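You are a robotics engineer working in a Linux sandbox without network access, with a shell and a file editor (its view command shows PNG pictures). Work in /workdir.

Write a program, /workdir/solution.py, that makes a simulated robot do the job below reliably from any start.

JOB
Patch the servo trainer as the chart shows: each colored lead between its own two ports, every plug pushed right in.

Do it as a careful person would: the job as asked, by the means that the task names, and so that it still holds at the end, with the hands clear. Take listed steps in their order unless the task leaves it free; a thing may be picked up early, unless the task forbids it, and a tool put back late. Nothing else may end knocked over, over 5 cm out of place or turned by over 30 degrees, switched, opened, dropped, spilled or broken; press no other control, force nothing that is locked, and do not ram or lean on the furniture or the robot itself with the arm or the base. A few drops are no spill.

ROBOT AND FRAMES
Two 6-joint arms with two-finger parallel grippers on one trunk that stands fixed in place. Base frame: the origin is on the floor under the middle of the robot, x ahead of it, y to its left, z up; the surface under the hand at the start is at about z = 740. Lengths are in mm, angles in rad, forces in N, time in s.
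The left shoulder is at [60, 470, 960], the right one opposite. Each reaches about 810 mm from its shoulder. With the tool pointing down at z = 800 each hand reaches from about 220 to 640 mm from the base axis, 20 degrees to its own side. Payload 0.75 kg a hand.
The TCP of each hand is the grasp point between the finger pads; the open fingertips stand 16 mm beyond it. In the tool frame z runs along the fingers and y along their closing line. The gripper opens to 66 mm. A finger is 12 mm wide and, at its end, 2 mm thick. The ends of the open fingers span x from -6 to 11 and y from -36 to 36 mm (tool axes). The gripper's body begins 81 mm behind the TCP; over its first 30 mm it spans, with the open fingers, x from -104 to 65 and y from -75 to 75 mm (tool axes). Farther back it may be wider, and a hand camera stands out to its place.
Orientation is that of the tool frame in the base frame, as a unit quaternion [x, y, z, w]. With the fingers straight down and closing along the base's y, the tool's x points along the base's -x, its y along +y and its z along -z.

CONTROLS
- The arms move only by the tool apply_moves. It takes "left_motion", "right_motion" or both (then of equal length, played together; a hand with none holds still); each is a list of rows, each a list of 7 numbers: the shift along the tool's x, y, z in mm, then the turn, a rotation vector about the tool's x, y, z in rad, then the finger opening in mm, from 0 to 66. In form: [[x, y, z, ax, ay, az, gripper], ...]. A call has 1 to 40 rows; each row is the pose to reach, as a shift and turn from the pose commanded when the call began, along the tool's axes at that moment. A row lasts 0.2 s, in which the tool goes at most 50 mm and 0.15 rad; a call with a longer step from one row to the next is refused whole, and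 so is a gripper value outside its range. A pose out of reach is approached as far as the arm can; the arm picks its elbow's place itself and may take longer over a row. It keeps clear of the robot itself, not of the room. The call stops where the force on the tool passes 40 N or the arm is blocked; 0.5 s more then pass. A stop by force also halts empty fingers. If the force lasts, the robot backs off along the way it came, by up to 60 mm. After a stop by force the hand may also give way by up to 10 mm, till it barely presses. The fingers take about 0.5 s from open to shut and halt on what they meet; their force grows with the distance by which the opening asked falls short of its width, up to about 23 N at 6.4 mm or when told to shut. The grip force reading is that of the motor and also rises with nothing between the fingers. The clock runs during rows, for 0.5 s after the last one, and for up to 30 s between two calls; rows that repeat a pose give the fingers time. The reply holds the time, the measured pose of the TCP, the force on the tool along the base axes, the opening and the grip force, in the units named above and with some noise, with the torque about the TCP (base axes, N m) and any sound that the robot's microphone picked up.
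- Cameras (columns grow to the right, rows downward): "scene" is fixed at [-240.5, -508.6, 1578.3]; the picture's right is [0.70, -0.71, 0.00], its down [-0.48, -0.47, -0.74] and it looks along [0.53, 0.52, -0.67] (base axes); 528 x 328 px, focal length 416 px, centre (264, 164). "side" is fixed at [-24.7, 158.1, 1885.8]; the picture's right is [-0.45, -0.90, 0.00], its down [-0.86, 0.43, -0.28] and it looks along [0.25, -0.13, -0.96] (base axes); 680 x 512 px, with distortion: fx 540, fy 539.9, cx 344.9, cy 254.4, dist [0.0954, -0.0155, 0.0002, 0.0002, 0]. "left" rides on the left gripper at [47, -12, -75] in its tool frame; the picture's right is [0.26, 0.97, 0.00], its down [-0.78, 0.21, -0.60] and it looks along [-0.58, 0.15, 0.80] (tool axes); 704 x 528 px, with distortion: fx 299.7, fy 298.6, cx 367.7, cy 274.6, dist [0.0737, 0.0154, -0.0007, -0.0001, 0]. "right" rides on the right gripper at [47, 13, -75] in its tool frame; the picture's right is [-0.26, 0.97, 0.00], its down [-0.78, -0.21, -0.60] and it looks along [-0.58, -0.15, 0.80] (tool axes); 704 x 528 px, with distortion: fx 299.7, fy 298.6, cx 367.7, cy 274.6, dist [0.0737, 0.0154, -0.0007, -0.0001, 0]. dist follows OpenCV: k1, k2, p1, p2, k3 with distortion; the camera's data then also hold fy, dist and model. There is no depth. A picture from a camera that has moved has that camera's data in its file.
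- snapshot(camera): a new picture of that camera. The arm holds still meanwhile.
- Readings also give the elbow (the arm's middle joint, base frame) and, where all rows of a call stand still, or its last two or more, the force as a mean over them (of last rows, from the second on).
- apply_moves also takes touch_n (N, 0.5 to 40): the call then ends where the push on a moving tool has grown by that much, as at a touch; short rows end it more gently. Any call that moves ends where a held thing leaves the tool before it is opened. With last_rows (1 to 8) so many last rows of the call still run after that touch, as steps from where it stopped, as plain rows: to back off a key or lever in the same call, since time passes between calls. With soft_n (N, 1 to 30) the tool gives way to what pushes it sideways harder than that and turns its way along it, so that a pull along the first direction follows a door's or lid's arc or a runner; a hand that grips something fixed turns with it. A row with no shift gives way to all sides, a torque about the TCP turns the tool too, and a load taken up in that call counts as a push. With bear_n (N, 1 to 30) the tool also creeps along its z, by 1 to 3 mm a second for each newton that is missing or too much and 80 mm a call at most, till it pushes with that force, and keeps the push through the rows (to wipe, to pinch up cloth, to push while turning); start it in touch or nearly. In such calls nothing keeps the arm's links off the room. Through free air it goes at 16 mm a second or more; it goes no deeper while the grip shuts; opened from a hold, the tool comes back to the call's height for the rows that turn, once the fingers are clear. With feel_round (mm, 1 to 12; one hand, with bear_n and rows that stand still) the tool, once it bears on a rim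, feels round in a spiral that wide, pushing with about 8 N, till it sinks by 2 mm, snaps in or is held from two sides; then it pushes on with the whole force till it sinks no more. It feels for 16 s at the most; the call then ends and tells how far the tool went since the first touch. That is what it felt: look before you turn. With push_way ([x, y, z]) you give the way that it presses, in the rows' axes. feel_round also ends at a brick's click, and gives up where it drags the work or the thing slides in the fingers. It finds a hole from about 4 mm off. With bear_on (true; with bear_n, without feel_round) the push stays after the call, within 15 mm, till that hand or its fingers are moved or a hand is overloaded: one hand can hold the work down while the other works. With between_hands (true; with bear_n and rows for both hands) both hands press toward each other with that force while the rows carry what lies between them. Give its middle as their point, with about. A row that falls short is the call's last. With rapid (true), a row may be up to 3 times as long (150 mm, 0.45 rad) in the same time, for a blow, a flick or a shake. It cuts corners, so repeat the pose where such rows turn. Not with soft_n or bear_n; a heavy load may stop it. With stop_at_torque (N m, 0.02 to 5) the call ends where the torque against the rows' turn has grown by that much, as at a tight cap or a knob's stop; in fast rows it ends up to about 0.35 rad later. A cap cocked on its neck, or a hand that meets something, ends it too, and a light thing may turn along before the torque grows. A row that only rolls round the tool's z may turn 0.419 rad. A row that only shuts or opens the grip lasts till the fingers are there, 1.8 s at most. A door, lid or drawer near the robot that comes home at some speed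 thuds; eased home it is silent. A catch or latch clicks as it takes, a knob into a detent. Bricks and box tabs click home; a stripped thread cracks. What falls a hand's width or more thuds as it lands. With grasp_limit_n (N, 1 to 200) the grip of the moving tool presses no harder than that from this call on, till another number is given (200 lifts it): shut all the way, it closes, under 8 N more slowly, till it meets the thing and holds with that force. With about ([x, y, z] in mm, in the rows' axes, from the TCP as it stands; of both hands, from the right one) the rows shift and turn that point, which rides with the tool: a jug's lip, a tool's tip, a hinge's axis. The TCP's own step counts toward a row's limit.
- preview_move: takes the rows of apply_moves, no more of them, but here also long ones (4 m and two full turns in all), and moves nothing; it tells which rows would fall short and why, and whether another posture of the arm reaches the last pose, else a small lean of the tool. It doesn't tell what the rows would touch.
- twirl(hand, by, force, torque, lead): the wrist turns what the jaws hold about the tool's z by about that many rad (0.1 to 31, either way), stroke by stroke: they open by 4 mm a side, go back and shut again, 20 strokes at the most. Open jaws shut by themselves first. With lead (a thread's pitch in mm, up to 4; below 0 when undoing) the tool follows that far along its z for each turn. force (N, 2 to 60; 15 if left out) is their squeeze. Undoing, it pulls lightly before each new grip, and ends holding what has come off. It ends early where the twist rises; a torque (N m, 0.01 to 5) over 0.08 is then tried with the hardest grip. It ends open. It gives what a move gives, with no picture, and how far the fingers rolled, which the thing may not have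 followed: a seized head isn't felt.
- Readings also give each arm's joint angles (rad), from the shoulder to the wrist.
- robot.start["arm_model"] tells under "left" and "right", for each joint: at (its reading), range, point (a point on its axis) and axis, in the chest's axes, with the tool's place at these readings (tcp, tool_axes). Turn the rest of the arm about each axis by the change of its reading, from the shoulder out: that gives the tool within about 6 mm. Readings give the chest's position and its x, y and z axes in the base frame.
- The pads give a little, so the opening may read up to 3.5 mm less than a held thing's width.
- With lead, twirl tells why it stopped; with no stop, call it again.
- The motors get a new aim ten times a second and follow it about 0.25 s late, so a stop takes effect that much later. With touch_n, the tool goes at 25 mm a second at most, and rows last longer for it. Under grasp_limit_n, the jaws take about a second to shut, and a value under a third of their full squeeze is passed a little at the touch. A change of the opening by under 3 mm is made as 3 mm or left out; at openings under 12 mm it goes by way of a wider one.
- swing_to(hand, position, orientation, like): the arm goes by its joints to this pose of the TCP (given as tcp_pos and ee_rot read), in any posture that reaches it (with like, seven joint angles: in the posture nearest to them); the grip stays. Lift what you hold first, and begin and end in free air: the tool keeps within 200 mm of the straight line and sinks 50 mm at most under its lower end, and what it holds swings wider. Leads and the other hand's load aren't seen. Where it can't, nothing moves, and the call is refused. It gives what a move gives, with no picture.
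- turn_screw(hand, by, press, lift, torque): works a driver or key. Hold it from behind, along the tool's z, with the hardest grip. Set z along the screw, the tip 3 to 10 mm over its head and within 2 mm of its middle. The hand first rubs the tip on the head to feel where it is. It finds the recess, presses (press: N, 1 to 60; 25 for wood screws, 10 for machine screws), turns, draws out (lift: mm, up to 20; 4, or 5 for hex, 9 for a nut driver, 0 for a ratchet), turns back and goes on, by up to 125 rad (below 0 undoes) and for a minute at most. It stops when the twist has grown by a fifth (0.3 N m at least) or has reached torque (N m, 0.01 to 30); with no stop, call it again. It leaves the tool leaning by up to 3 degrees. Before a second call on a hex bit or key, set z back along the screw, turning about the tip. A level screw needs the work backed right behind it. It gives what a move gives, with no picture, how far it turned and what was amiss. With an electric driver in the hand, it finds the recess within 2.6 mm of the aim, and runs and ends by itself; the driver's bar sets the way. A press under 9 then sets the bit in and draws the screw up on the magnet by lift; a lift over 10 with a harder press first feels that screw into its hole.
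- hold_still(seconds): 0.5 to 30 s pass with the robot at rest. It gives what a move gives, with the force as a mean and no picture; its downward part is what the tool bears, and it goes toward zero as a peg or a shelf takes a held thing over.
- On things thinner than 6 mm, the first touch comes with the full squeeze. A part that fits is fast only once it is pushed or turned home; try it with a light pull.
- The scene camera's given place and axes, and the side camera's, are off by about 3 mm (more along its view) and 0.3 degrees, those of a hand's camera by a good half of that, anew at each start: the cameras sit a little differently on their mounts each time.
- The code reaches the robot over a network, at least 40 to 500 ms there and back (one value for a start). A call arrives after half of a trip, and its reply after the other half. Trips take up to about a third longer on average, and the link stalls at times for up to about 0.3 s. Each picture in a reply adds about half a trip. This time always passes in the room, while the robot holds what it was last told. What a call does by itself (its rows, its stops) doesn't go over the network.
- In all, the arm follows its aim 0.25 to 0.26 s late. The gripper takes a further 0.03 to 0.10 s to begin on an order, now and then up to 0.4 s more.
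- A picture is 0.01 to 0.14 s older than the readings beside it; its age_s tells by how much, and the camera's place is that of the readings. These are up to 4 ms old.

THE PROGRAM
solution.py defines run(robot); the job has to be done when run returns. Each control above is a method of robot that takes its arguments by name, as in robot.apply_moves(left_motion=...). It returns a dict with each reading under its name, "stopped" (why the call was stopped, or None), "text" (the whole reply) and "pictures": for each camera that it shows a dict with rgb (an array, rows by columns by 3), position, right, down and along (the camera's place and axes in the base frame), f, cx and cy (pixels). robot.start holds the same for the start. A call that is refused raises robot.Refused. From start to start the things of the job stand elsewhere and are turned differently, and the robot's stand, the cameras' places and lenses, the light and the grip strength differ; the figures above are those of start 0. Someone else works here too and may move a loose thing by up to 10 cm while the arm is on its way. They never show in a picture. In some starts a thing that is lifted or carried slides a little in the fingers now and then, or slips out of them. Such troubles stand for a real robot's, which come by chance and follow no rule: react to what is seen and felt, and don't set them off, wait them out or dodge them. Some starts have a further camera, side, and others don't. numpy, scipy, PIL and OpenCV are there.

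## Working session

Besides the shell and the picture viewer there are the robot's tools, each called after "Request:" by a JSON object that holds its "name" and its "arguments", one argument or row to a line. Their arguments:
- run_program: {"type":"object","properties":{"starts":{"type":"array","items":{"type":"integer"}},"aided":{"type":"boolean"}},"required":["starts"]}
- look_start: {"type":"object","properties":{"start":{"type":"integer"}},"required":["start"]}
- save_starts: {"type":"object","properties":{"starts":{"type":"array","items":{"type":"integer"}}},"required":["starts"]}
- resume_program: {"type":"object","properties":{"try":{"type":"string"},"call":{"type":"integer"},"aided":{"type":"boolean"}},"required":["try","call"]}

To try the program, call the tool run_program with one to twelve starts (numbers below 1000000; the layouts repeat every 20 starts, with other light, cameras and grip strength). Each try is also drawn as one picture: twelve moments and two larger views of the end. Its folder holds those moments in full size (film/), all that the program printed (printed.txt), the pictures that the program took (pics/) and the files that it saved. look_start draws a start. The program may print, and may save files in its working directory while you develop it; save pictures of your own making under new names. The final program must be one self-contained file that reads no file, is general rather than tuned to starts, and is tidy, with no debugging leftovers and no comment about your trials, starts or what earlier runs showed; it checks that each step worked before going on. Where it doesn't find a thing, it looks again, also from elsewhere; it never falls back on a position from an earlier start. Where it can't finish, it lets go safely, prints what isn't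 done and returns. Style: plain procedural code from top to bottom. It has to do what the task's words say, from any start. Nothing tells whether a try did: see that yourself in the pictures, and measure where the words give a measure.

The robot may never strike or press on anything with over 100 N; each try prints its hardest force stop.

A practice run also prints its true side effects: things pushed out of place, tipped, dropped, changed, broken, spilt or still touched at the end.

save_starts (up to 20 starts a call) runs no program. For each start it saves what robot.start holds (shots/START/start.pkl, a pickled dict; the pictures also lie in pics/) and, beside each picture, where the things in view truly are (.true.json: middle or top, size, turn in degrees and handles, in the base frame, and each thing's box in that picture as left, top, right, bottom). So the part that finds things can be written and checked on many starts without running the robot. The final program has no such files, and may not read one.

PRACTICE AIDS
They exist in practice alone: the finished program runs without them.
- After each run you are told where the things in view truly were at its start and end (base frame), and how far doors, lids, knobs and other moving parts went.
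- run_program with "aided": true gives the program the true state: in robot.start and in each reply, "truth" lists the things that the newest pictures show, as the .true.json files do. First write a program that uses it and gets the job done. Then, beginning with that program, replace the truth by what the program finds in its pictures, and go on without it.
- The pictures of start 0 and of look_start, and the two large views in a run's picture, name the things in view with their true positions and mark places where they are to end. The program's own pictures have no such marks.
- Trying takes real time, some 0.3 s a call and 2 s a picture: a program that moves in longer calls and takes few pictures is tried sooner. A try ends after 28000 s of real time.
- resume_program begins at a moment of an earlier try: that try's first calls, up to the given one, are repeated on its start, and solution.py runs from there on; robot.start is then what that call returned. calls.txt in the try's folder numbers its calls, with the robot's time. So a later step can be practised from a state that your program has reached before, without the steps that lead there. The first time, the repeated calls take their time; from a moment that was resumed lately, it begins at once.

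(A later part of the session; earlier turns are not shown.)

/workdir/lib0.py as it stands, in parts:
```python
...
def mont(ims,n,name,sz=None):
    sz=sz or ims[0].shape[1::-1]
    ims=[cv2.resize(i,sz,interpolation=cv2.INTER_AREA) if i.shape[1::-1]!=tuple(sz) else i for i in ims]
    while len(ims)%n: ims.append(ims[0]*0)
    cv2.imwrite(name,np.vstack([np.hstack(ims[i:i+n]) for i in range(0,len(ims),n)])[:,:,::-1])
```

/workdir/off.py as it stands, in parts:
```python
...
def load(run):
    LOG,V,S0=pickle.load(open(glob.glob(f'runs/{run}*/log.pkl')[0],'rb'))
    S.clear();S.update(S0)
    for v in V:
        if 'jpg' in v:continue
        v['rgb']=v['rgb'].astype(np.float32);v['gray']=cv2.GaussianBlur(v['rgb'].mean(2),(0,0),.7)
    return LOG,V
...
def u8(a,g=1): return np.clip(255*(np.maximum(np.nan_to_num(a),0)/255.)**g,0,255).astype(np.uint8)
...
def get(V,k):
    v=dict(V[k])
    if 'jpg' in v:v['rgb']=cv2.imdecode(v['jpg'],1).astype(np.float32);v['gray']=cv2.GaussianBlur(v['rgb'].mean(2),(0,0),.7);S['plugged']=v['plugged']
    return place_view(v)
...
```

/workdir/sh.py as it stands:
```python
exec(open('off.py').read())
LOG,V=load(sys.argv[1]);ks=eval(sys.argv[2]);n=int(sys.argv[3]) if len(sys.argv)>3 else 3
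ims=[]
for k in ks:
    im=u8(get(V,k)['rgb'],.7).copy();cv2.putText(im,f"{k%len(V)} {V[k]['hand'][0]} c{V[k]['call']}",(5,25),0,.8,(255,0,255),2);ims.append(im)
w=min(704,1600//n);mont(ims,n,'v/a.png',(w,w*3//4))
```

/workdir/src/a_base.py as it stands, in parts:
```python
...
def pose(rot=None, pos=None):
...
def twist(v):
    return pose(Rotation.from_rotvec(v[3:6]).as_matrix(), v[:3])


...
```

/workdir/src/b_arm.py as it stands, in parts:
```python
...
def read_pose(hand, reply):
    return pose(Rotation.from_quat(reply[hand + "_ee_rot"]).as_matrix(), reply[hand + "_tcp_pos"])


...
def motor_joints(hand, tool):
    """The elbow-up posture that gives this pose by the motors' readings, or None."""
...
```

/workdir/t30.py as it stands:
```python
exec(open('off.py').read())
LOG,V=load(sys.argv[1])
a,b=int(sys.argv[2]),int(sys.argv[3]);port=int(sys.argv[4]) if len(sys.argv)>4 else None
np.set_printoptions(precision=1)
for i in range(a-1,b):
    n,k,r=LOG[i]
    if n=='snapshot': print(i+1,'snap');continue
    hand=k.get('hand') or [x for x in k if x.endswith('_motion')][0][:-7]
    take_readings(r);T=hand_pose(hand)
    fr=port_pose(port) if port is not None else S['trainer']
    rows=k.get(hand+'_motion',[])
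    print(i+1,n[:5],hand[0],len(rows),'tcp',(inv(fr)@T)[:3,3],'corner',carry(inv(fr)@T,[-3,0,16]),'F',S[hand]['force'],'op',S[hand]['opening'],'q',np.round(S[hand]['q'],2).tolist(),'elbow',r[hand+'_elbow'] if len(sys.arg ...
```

View /workdir/v/a.png

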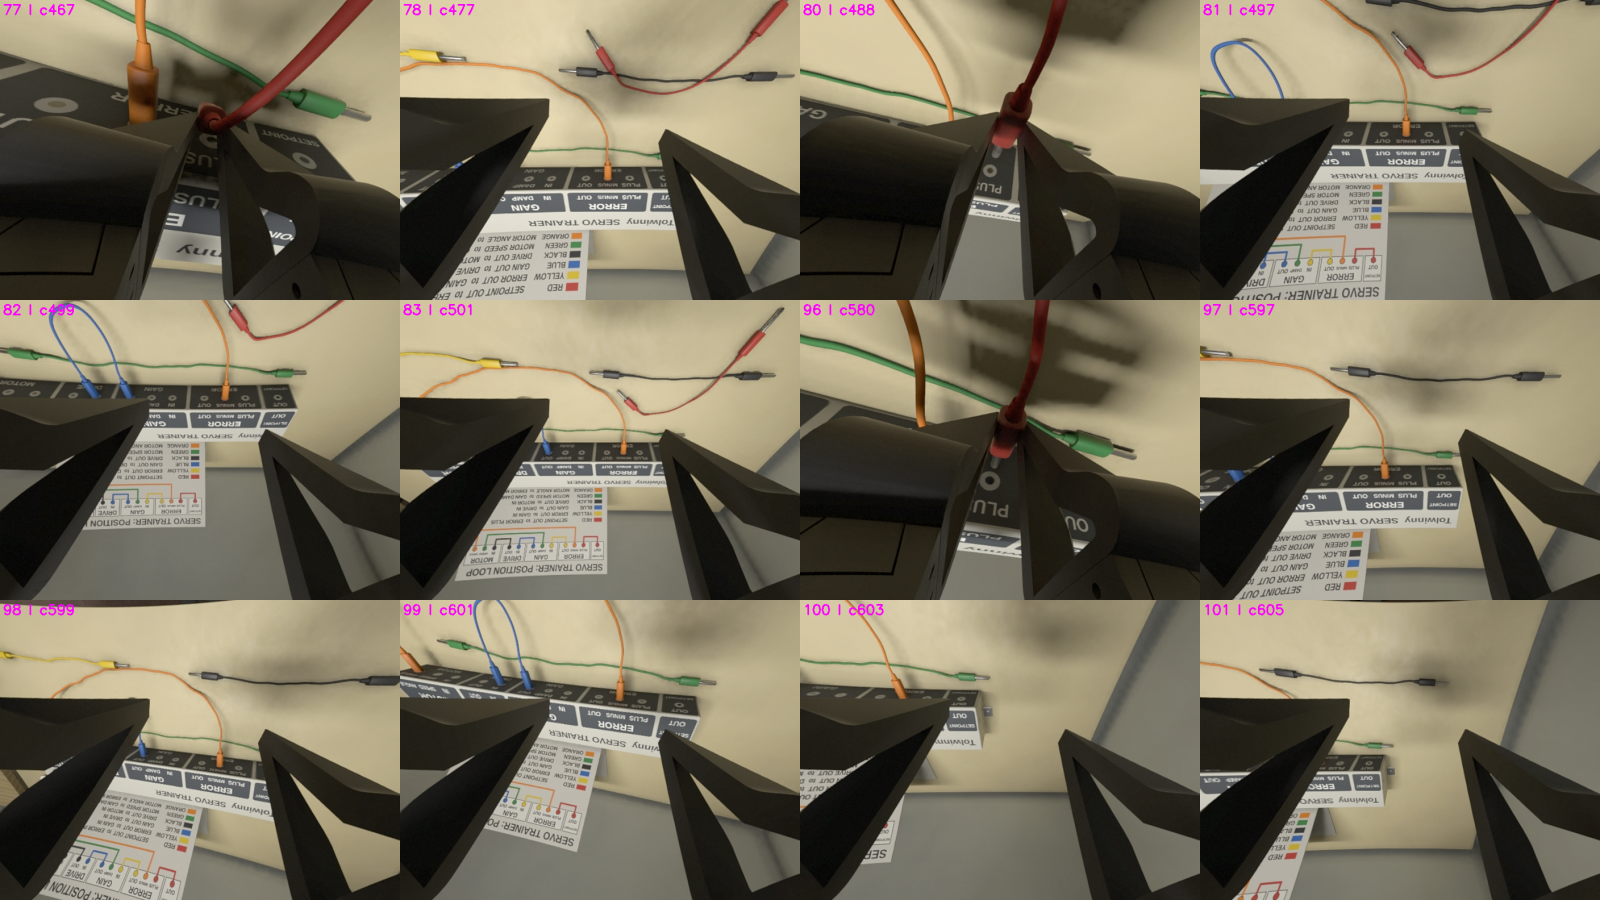

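```bash
cd /workdir; python3 t30.py 013_start23 968 975; python3 t30.py 013_start23 1040 1046; grep -v -E "feed|socket|grip check|travel failed|was blocked|search done" runs/013_start23/log.txt | awk -F'[][ ]' '$2>=1250' | cut -c1-170 | head -90; python3 sh.py 013_start23 '[156,157,158,184,210,237,264,265,290]' 3
```

```text
968 snap
969 apply r 4 tcp [-219.2 -362.6   30.2] corner [-219.6 -372.1   16.9] F [-6.3 -0.9 11.1] op 22.1 q [0.53, 0.33, 2.36, -0.46, 0.77, 2.5] elbow  
970 apply r 3 tcp [-208.3 -363.2   25.2] corner [-208.3 -372.5   11.9] F [-0.6 -0.3  4.4] op 22.3 q [0.52, 0.35, 2.35, -0.49, 0.74, 2.52] elbow  
971 apply r 3 tcp [-216.5 -363.6   16.5] corner [-216.8 -372.9    3.2] F [0.1 3.3 9.5] op 22.2 q [0.53, 0.38, 2.36, -0.49, 0.72, 2.53] elbow  
972 apply r 3 tcp [-215.3 -364.4   16.8] corner [-215.6 -373.8    3.5] F [-5.6 -1.7  0.9] op 22.3 q [0.52, 0.38, 2.36, -0.49, 0.72, 2.53] elbow  
973 apply r 2 tcp [-216.2 -361.7   16.4] corner [-216.5 -371.1    3.1] F [ 7.9 -6.7  4.6] op 23.1 q [0.53, 0.38, 2.36, -0.49, 0.72, 2.54] elbow  
974 apply r 4 tcp [-216.5 -361.5   16.5] corner [-216.9 -370.8    3.1] F [ 7.1 -5.7  4.3] op 23.2 q [0.53, 0.38, 2.36, -0.48, 0.72, 2.54] elbow  
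975 apply r 4 tcp [-227.6 -356.    38. ] corner [-228.3 -365.3   24.6] F [ 4.4  1.3 -6.9] op 22.3 q [0.56, 0.3, 2.37, -0.41, 0.8, 2.48] elbow  
1040 snap
1041 apply r 3 tcp [-123.3  104.4   32.9] corner [-117.7  112.2   19.7] F [-0.7 -2.2  9.7] op 21.9 q [0.97, 0.92, 1.14, 0.14, 0.62, 0.26] elbow  
1042 apply r 3 tcp [-120.6  105.3   32.8] corner [-114.8  113.2   19.8] F [3.4 4.4 3.5] op 21.8 q [0.97, 0.92, 1.15, 0.13, 0.59, 0.26] elbow  
1043 apply r 4 tcp [-118.8  108.7   32.2] corner [-113.   116.8   19.4] F [-10.3 -15.8  21.7] op 21.6 q [0.97, 0.93, 1.14, 0.15, 0.58, 0.25] elbow  
1044 apply r 4 tcp [-118.2  110.2   32.3] corner [-112.3  118.4   19.5] F [-2.2 -4.5 22.6] op 21.6 q [0.97, 0.93, 1.14, 0.15, 0.57, 0.25] elbow  
1045 apply r 2 tcp [-119.4  112.3   33.3] corner [-113.7  120.7   20.6] F [ 0.9 -5.  14.7] op 22.1 q [0.97, 0.93, 1.14, 0.17, 0.56, 0.25] elbow  
1046 apply r 4 tcp [-119.4  112.5   33.3] corner [-113.7  120.9   20.6] F [ 0.2 -4.1 12.4] op 22.1 q [0.97, 0.93, 1.14, 0.17, 0.56, 0.25] elbow  
[1272 v316] JOB black (-231,72,7.1,81) -> 9 right (-3, 15, 0, 0) 1.0 True False -132.0
[1275 v317] hover (-230,72,7.2,-101) h25 s0.81 e7 p12 ((-3, 5, 0, 0), np.float64(6.2)) False
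[1277 v318] not seen from hover
[1346 v343] JOB green (-101,134,6.8,51) -> 5 left (-3, 25, -10, 0) 7.4 True False -132.0
[1348 v344] hover (-103,134,6.6,49) h30 s0.73 e13 p12 ((4, 25, 0, 0), np.float64(8.3)) True
[1353 v344] grip [ 0.1  0.1 -0.2] 12.9 [-0.6 -1.3  5.7]
[1434 v356] lay down at (-160,40,8.0,-0)
[1509 v381] JOB black (-230,71,7.1,85) -> 9 right (-3, 15, 0, 0) 1.0 True False -132.0
[1511 v382] not seen from hover
[1580 v407] JOB yellow (-223,-374,7.0,-89) -> 3 right (-3, 25, 0, 180) 10.3 False False -132.0
[1582 v408] hover (-226,-376,7.1,-94) h32 s0.94 e8 p10 ((-3, 25, 0, 180), np.float64(12.0)) True
[1584 v408] STOP stopped in row 3 (right hand): the force on the tool passed its limit at 48 N (the readings are from after the stop); the commanded pose is now the measu
[1584 v408] grip [ -2.9 -29.4  -1.8] 21.4 [-0.9  1.1  6.5]
[1584 v408] pick failed
[1651 v434] JOB green (-155,43,6.9,-2) -> 5 right (4, 25, 0, 0) 4.7 True False -132.0
[1653 v435] not seen from hover
[1722 v460] JOB yellow (-223,-374,6.9,-94) -> 3 right (4, 25, 0, 0) 11.0 False False -132.0
[1724 v461] hover (-224,-374,6.2,-93) h38 s0.93 e14 p14 ((4, 25, 0, 0), np.float32(17.8)) True
[1729 v461] grip [-2.1 -2.   0.1] 12.8 [0.6 3.4 4.6]
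[1731 v461] lay down at (-250,-80,8.0,-90)
[1800 v487] JOB green (-149,49,6.9,11) -> 5 right (-9, 25, 0, 0) 3.1 True False -132.0
[1802 v488] hover (-149,50,6.5,10) h35 s0.85 e13 p10 ((-9, 25, 0, 0), np.float64(3.7)) True
[1806 v488] grip [-8.9  5.9 -0.5] 21.6 [-1.2 -1.3  6.3]
[1806 v488] pick failed
[1874 v514] JOB yellow (-276,209,7.0,95) -> 3 left (-3, 25, 10, 0) 2.1 True False -132.0
[1876 v515] hover (-277,208,6.6,95) h36 s0.88 e12 p12 ((-3, 25, 10, 0), np.float64(9.3)) True
[1881 v515] grip [ 0.5  1.  -0.1] 13.3 [1.  0.7 4.2]
[1926 v522] tip [17.9  0.1  0.5]
[1932 v523] seated yellow 17.2 h33 s0.85 e12 p3
[1940 v523] STOP stopped in row 3 (left hand): the force on the tool passed its limit at 40 N (the readings are from after the stop); the commanded pose is now the measur
[1940 v523] push 10:13.4/3 23:21.2/25 23:28.9/24 23:28.8/-1 [-0.9 -0.4]
[1946 v524] seated yellow 29.9 h35 s0.81 e19 p8
[2009 v550] JOB green (-143,58,6.9,21) -> 5 right (-3, 15, 0, 0) 3.9 True False -132.0
[2011 v551] hover (-142,59,6.5,22) h34 s0.79 e13 p5 ((4, 35, 0, 0), np.float64(4.4)) True
[2015 v551] grip [-17.5  16.9  -0.9] 22.3 [-3.8  4.6 18.4]
[2015 v551] pick failed
[2083 v577] JOB yellow (-252,4,6.9,-140) -> 4 left (-3, 35, 0, 0) 3.1 True False -132.0
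[2085 v578] hover (-256,3,6.6,-139) h39 s0.95 e16 p11 ((-3, 35, 0, 0), np.float64(3.0)) True
[2090 v578] grip [0.8 0.6 0.3] 12.9 [-1.8  1.9  4.9]
[2146 v587] tip [17.5 -0.4  0.7]
[2152 v588] seated yellow 19.2 h35 s0.81 e16 p2
[2160 v588] STOP stopped in row 3 (left hand): the force on the tool passed its limit at 40 N (the readings are from after the stop); the commanded pose is now the measur
[2160 v588] push 10:17.6/4 23:18.4/17 26:18.7/26 29:18.1/-1 [-0.6 -1.3]
[2166 v589] seated yellow 19.4 h33 s0.77 e14 p8
[2176 v589] STOP stopped in row 2 (left hand): the force on the tool passed its limit at 40 N (the readings are from after the stop); the commanded pose is now the measur
[2176 v589] push 10:16.6/3 23:19.0/29 23:24.3/27 23:29.0/25 23:29.2/34 26:28.5/-4 [-1.3 -1.9]
[2182 v590] seated yellow 30.0 h35 s0.81 e19 p8
[2247 v617] seated orange 29.9 h39 s0.91 e19 p8
[2247 v617] seated yellow 30.1 h30 s0.83 e13 p7
[2247 v617] seated yellow 30.0 h14 s0.78 e13 p5
[2247 v617] seated blue 30.0 h0 s0.00 e0 p0
[2250 v618] seated blue 30.2 h39 s0.91 e17 p2
[2250 v618] seated blue 28.3 h27 s0.63 e12 p0
[2252 v619] seated blue 29.1 h25 s0.58 e16 p4
[2259 v620] seated blue 29.0 h27 s0.63 e16 p6
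[2259 v620] seated green 29.6 h14 s0.33 e13 p1
[2259 v620] seated orange 29.6 h26 s0.90 e13 p6
[2325 v644] JOB green (-133,61,6.8,25) -> 5 right (-3, 35, -10, 0) 4.4 True False -132.0
[2327 v645] not seen from hover
[2391 v671] JOB black (-136,230,7.1,64) -> 8 left (-3, 25, 0, 0) 10.0 False False -132.0
[2393 v672] hover (-137,227,7.5,62) h32 s0.78 e13 p11 ((-3, 25, 0, 0), np.float32(11.4)) True
[2398 v672] grip [-0.3 -0.7  0.2] 14.7 [-4.2  5.   3.5]
[2400 v672] lay down at (-220,120,8.0,45)
[2477 v698] seated orange 29.8 h37 s0.86 e19 p9
[2477 v698] seated yellow 30.0 h30 s0.79 e14 p8
[2477 v698] seated yellow 30.0 h18 s0.90 e12 p4
[2477 v698] seated blue 30.0 h0 s0.00 e0 p0
[2480 v699] seated blue 30.1 h41 s0.95 e17 p5
[2480 v699] seated blue 28.4 h26 s0.60 e13 p1
[2482 v700] seated blue 29.0 h25 s0.58 e16 p6
[2489 v701] seated blue 28.9 h22 s0.51 e16 p2
[2489 v701] seated green 29.8 h11 s0.26 e11 p0
[2491 v702] seated green 29.6 h34 s0.81 e12 p3
[2491 v702] seated orange 30.1 h41 s0.95 e19 p0
[2557 v726] JOB green (-133,60,6.8,25) -> 5 right (4, 35, 0, 0) 4.5 True False -132.0
[2559 v727] not seen from hover
[2625 v754] seated orange 29.8 h41 s0.95 e19 p9
[2625 v754] seated yellow 30.1 h30 s0.79 e13 p7
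[2625 v754] seated yellow 30.0 h17 s0.85 e11 p5
[2625 v754] seated blue 30.0 h0 s0.00 e0 p0
[2628 v755] seated blue 30.2 h40 s0.93 e18 p4
[2628 v755] seated blue 28.1 h18 s0.50 e6 p0
[2630 v756] seated blue 28.9 h25 s0.58 e15 p4
[2637 v757] seated blue 29.6 h28 s0.65 e16 p3
[2637 v757] seated green 29.7 h10 s0.23 e10 p0
[2639 v758] seated green 29.7 h36 s0.84 e15 p2
[2639 v758] seated orange 30.3 h27 s0.96 e5 p0
[2705 v782] JOB green (-133,60,6.8,25) -> 5 right (-3, 25, 0, 0) 4.6 True False -132.0
[2707 v783] not seen from hover
[2772 v809] END 4642.6 [2, 3, 4, 6, 7, 10, 11]
```

View /workdir/v/a.png

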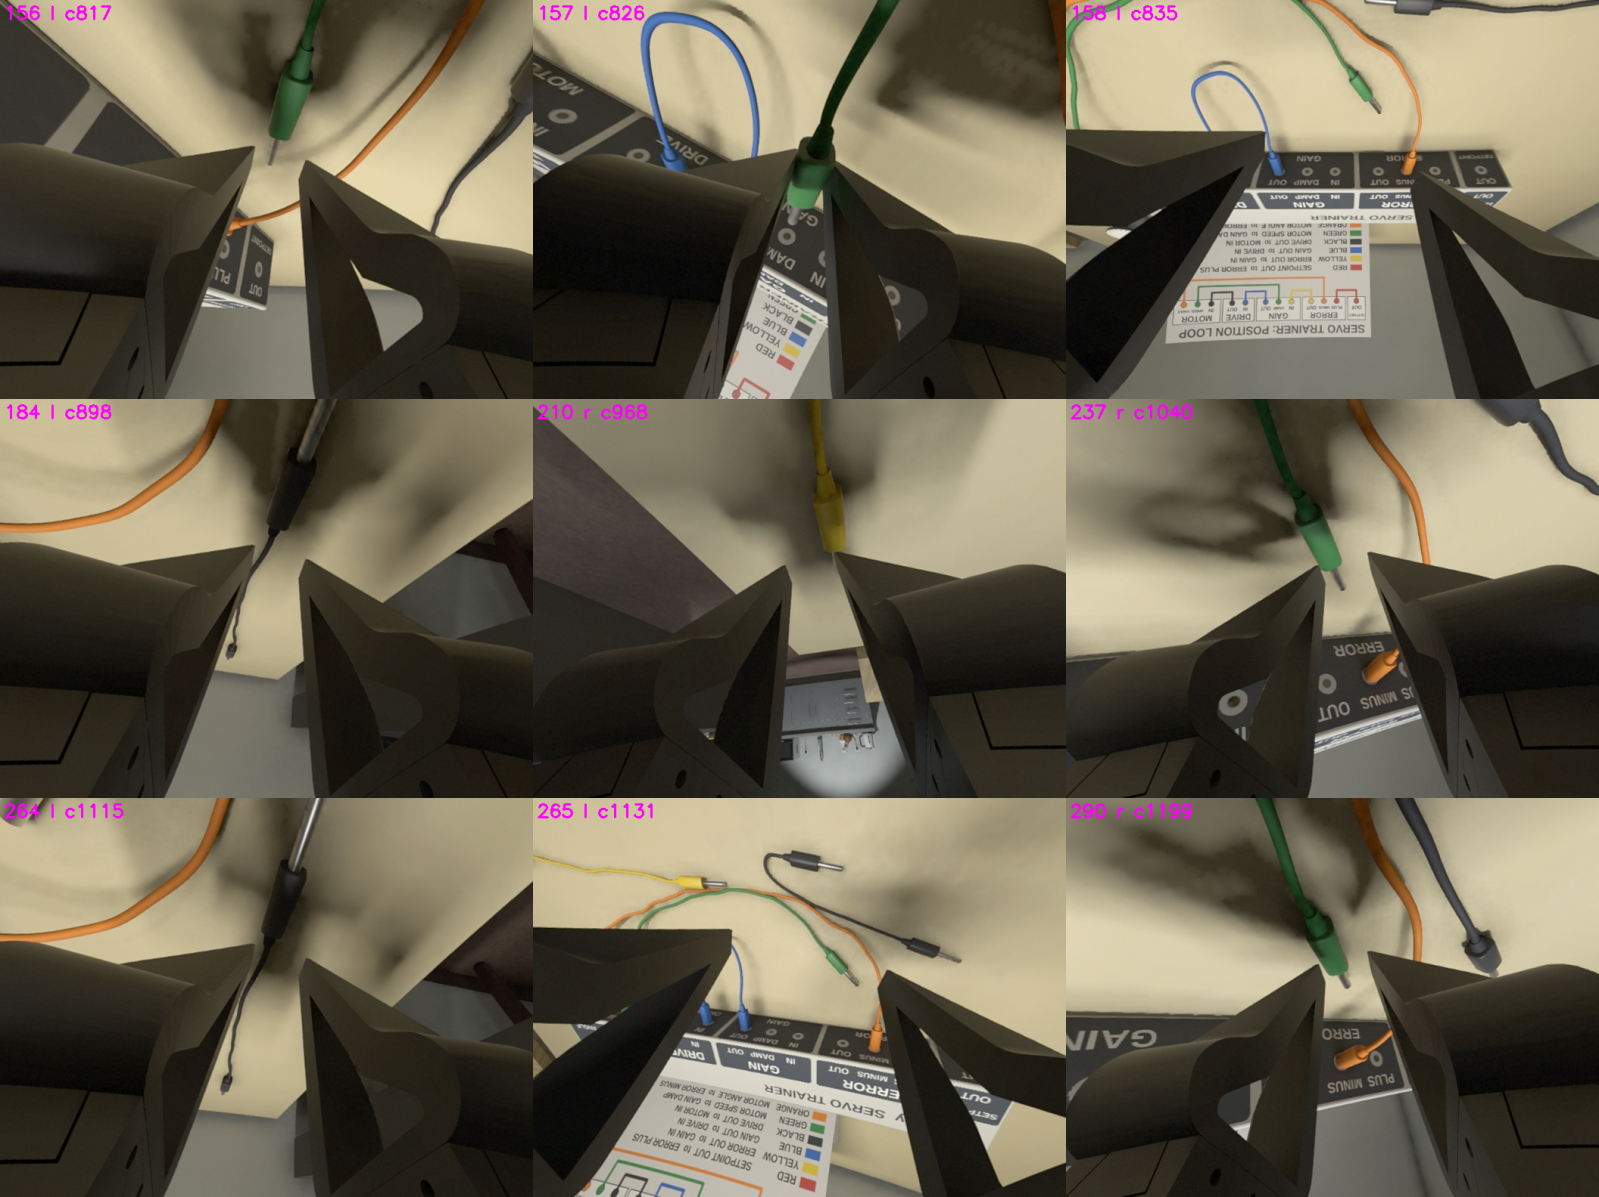

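```bash
cd /workdir; cat > t31.py <<'E'
exec(open('off.py').read())
LOG,V=load(sys.argv[1]);H=sys.argv[2];a,b,st=map(int,sys.argv[3:6])
aim=None;cnt=0
np.set_printoptions(precision=0)
for i,(n,k,r) in enumerate(LOG):
    if n=='swing_to' and k['hand']==H: aim=pose(Rotation.from_quat(k['orientation']).as_matrix(),k['position']);print(i+1,'swing') if a<=i<=b else 0
    elif n=='apply_moves' and H+'_motion' in k:
        aim=aim@twist(np.array(k[H+'_motion'][-1][:6]))
        if r['stopped']: aim=read_pose(H,r)
        if a<=i<=b:
            cnt+=1
            ex=[l for l in r['text'].split('\n') if not l.startswith(('left_','right_','chest','time','left j','right j','stops so','hardest'))]
            if cnt%st==0 or ex:
                qa=motor_joints(H,aim);qm=motor_joints(H,read_pose(H,r))
                print(i+1,len(k[H+'_motion']),'dq mrad',None if qa is None else (qa-qm)*1000,'dpos',aim[:3,3]-read_pose(H,r)[:3,3],np.round(qm,2).tolist(),str(ex)[:150] if ex else '')
E
python3 t31.py 013_start23 right 320 1050 5
```

```text
321 swing
329 4 dq mrad [ 4. -4.  2.  5. -4.  0.] dpos [-1.  2.  2.] [0.95, 0.67, 1.63, 0.65, 0.71, -1.55] 
334 6 dq mrad [ -4. -44. -13.   0.   7.   2.] dpos [ 7.  7. 26.] [0.96, 0.62, 1.62, 0.62, 0.76, -1.5] 
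341 2 dq mrad [ -3. -12.  -1. -11. -12.  10.] dpos [5. 2. 8.] [0.9, 0.78, 1.34, -0.44, 0.78, 1.18] 
346 2 dq mrad [-14.  -6. -13. -18. -15.  -6.] dpos [12. -0.  9.] [0.89, 0.79, 1.31, -0.42, 0.8, 1.15] 
353 2 dq mrad [ -1.  -6. -13.  -2.  -1.  -0.] dpos [4. 4. 8.] [0.9, 0.77, 1.35, -0.42, 0.79, 1.16] 
358 2 dq mrad [ -3.  -9. -11.  -9.   1.   1.] dpos [5. 2. 9.] [0.87, 0.8, 1.28, -0.4, 0.82, 1.11] 
363 2 dq mrad [-22. -51. -18. -19. -20. -13.] dpos [21.  2. 38.] [0.86, 0.83, 1.22, -0.39, 0.84, 1.09] 
369 2 dq mrad [ -2. -49. -13.   6.   3.  -8.] dpos [ 5.  6. 33.] [0.86, 0.75, 1.2, -0.35, 0.94, 1.05] 
375 4 dq mrad [  5. -12.  -3.  -7.  -4.   7.] dpos [1. 5. 9.] [0.89, 0.78, 1.32, -0.42, 0.81, 1.14] 
379 3 dq mrad [-59. -18. -27. -44.  -9.   3.] dpos [ 37. -19.  22.] [0.86, 0.81, 1.26, -0.39, 0.83, 1.09] ['heard: snap']
380 3 dq mrad [-62. -14. -36. -53.  -4.   1.] dpos [ 40. -20.  23.] [0.86, 0.81, 1.25, -0.39, 0.83, 1.08] 
386 15 dq mrad [ -2. -38.  -8.   4.   5.  -4.] dpos [-0. -1. 22.] [0.61, 0.48, 1.18, 0.35, 1.42, 0.27] 
613 4 dq mrad [ -0. -24.  -4.   2.   3.  -2.] dpos [-2.  0.  8.] [0.07, -0.2, 1.79, 0.08, 1.66, -0.22] 
623 6 dq mrad [  3. -19.  -6.  -2.   6.  -3.] dpos [1. 1. 7.] [0.7, -0.38, 2.37, -0.27, 0.87, 0.58] 
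633 5 dq mrad [ -2.   1. -28.   9.   4.  -9.] dpos [ 4.  5. 10.] [0.91, 0.47, 1.37, -0.15, 0.87, 0.77] 
666 5 dq mrad [-7. -2. -8. -5. -6.  1.] dpos [ 6. -0.  3.] [0.65, 0.68, 1.56, -0.32, 0.98, 2.48] 
671 6 dq mrad [ -6. -38. -14.  -2.   3.  -5.] dpos [10.  3. 21.] [0.65, 0.62, 1.56, -0.31, 1.03, 2.46] 
677 4 dq mrad [ -6.  11. -22.   6.   4.  -7.] dpos [7. 1. 1.] [0.45, 0.4, 1.97, -0.15, 0.54, 0.58] 
683 2 dq mrad [ -7.   6. -15.   0.  -1.  -4.] dpos [ 6. -1.  1.] [0.43, 0.44, 1.91, -0.14, 0.56, 0.55] 
688 2 dq mrad [ -3.  -3. -11.   3.  -4. -14.] dpos [5. 1. 5.] [0.42, 0.48, 1.85, -0.15, 0.57, 0.55] 
694 7 dq mrad [ -2. -33. -10.  -3.  -0.  -0.] dpos [ 5.  2. 19.] [0.53, 0.29, 1.82, -0.46, 0.78, 0.77] 
700 3 dq mrad [-12.  -5. -13. -16.  -6.   7.] dpos [ 9. -1.  6.] [0.57, 0.43, 2.0, -0.72, 0.53, 1.13] 
705 5 dq mrad [-0. -3. -7.  7. -3. -8.] dpos [2. 2. 3.] [0.51, 0.46, 1.91, -0.72, 0.53, 1.06] 
710 4 dq mrad [  2.  29. -15.   9.  -7.  -1.] dpos [  1.   3. -10.] [0.51, 0.49, 1.85, -0.63, 0.57, 0.97] 
716 3 dq mrad [-13.   6.  -8.   2.  -6. -13.] dpos [ 4. -3. -1.] [0.56, 0.44, 2.0, -0.72, 0.53, 1.13] 
721 5 dq mrad [ -6.   5.  -6.   7.  -1. -12.] dpos [ 2. -1. -1.] [0.51, 0.45, 1.91, -0.71, 0.53, 1.07] 
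726 6 dq mrad [-2. -1. -5.  6. -4. -5.] dpos [2. 1. 2.] [0.5, 0.45, 1.91, -0.72, 0.53, 1.06] 
732 8 dq mrad [ -5.   4.   3. -10. -13.   3.] dpos [ 1. -1. -2.] [0.49, 0.32, 2.05, -0.43, 0.42, 0.86] 
737 3 dq mrad [ -9.  -6. -12.   0.  -8.  -9.] dpos [ 7. -0.  7.] [0.45, 0.4, 2.01, -0.54, 0.34, 0.95] ['heard: snap']
742 6 dq mrad [ 1.  4.  1. -8. -3.  9.] dpos [-0.  0. -2.] [0.43, 0.41, 1.97, -0.51, 0.34, 0.9] 
747 4 dq mrad [  3.  21. -10.  -4.  -2.   3.] dpos [ 1.  2. -7.] [0.44, 0.45, 1.92, -0.43, 0.38, 0.82] 
764 11 dq mrad [-0. -3. -7. -5. -6.  2.] dpos [2. 0. 4.] [0.69, 0.23, 1.26, -0.03, 1.53, 0.39] 
774 5 dq mrad [ -3.  -9.   6.   4. -10.  -4.] dpos [ 0. -0.  1.] [-0.32, -0.57, 2.48, 0.21, 0.85, -0.7] 
784 8 dq mrad [  0.  -2. -18.  -5.   2.   1.] dpos [3. 3. 7.] [0.89, 0.41, 1.4, -0.28, 1.1, 0.71] 
794 5 dq mrad [ -8.  -5.   2.   1. -18.   0.] dpos [3. 1. 2.] [1.13, 0.21, 1.69, -0.33, 1.09, 0.98] 
851 5 dq mrad [ -7.  -8. -20.  -3.  -3.  -2.] dpos [ 4. -3.  9.] [0.07, -0.11, 1.71, 0.05, 1.4, -0.23] 
861 8 dq mrad [ -8.  -3. -17.  -5.  -4.  -9.] dpos [6. 2. 7.] [0.71, -0.37, 2.36, -0.26, 0.87, 0.58] 
871 5 dq mrad [  4. -44.  -2. -16.   4.   1.] dpos [ 1.  0. 24.] [1.43, 0.5, 1.26, -0.32, 1.34, 1.22] 
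912 5 dq mrad [ -6. -16. -22. -18.   1.  -5.] dpos [ 6. -3. 14.] [0.69, 0.25, 1.28, -0.02, 1.52, 0.39] 
922 6 dq mrad [-15.  -7. -28.  18.  -2. -25.] dpos [ 9. -5. 13.] [-0.18, -0.13, 2.15, 0.14, 0.75, -0.53] 
932 5 dq mrad [ -4. -23.   2. -29. -11.   5.] dpos [ 6. -1. 11.] [1.13, 0.23, 1.69, -0.31, 1.09, 0.98] 
942 15 dq mrad [-31. -11. -24.   8.  -5. -29.] dpos [ 5. -6. 11.] [-0.11, -0.53, 2.2, 0.08, 1.31, -0.15] 
972 3 dq mrad [-29. -37. -16. -33.   9.   1.] dpos [17. -4. 12.] [0.52, 0.38, 2.36, -0.49, 0.72, 2.53] 
977 26 dq mrad [-19. -14. -34.  -3.  13. -21.] dpos [ 8. -5. 14.] [0.16, -0.08, 1.94, 0.09, 1.42, -0.14] 
987 9 dq mrad [-31. -23. -24.   5.  -3. -32.] dpos [ 4. -7. 13.] [-0.1, -0.55, 2.22, 0.07, 1.31, -0.14] 
1029 8 dq mrad [-14. -16. -22. -31.  -5.  -5.] dpos [11. -1. 13.] [0.72, -0.35, 2.36, -0.23, 0.87, 0.58] 
1039 21 dq mrad [ -3. -41.  17. -36. -19.   3.] dpos [ 8. -0. 21.] [0.97, 0.89, 1.14, 0.13, 0.66, 0.27] 
1045 2 dq mrad [ -1.  -3.   3. -28.   0.   4.] dpos [ 2. -3.  0.] [0.97, 0.93, 1.14, 0.17, 0.56, 0.25] 
1050 17 dq mrad [-21. -34. -27.   2.  -5. -24.] dpos [ 4. -5. 17.] [-0.11, -0.54, 2.2, 0.08, 1.32, -0.15] 
```

```bash
cd /workdir; cat > t32.py <<'E'
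exec(open('off.py').read())
LOG,V=load('013_start23')
print([(i+1,[l for l in r['text'].split('\n') if 'heard' in l]) for i,(n,k,r) in enumerate(LOG) if 'heard' in r['text']])
print([k for k in LOG[378][2].keys()])
ims=[]
for k in [34,85,80,157,516,579]:
    v=get(V,k);x0,y0=(330,150) if v['hand']=='left' else (310,150)
    ims.append(cv2.resize(u8(v['rgb'],.45)[y0:y0+155,x0:x0+90],None,fx=5,fy=5,interpolation=cv2.INTER_CUBIC))
mont(ims,3,'v/b.png')
E
python3 t32.py; python3 sh.py 013_start23 '[317,318,382,435,645,672,727,783,673]' 3
```

```text
[(131, ['heard: snap']), (229, ['heard: snap']), (312, ['heard: snap']), (379, ['heard: snap']), (596, ['heard: thud, thud']), (737, ['heard: snap']), (1939, ['heard: snap']), (2174, ['heard: snap']), (2407, ['heard: thud, thud'])]
['stopped', 'text', 'time', 'left_tcp_pos', 'left_ee_rot', 'left_ft_force', 'left_mean force', 'left_moment', 'left_opening', 'left_grip_force', 'left_joint angles', 'left_elbow', 'right_tcp_pos', 'right_ee_rot', 'right_ft_force', 'right_mean force', 'right_moment', 'right_opening', 'right_grip_force', 'right_joint angles', 'right_elbow', "right joints allow a turn about the tool's z of", 'chest position', 'chest axes', 'heard', 'stops so far']
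```

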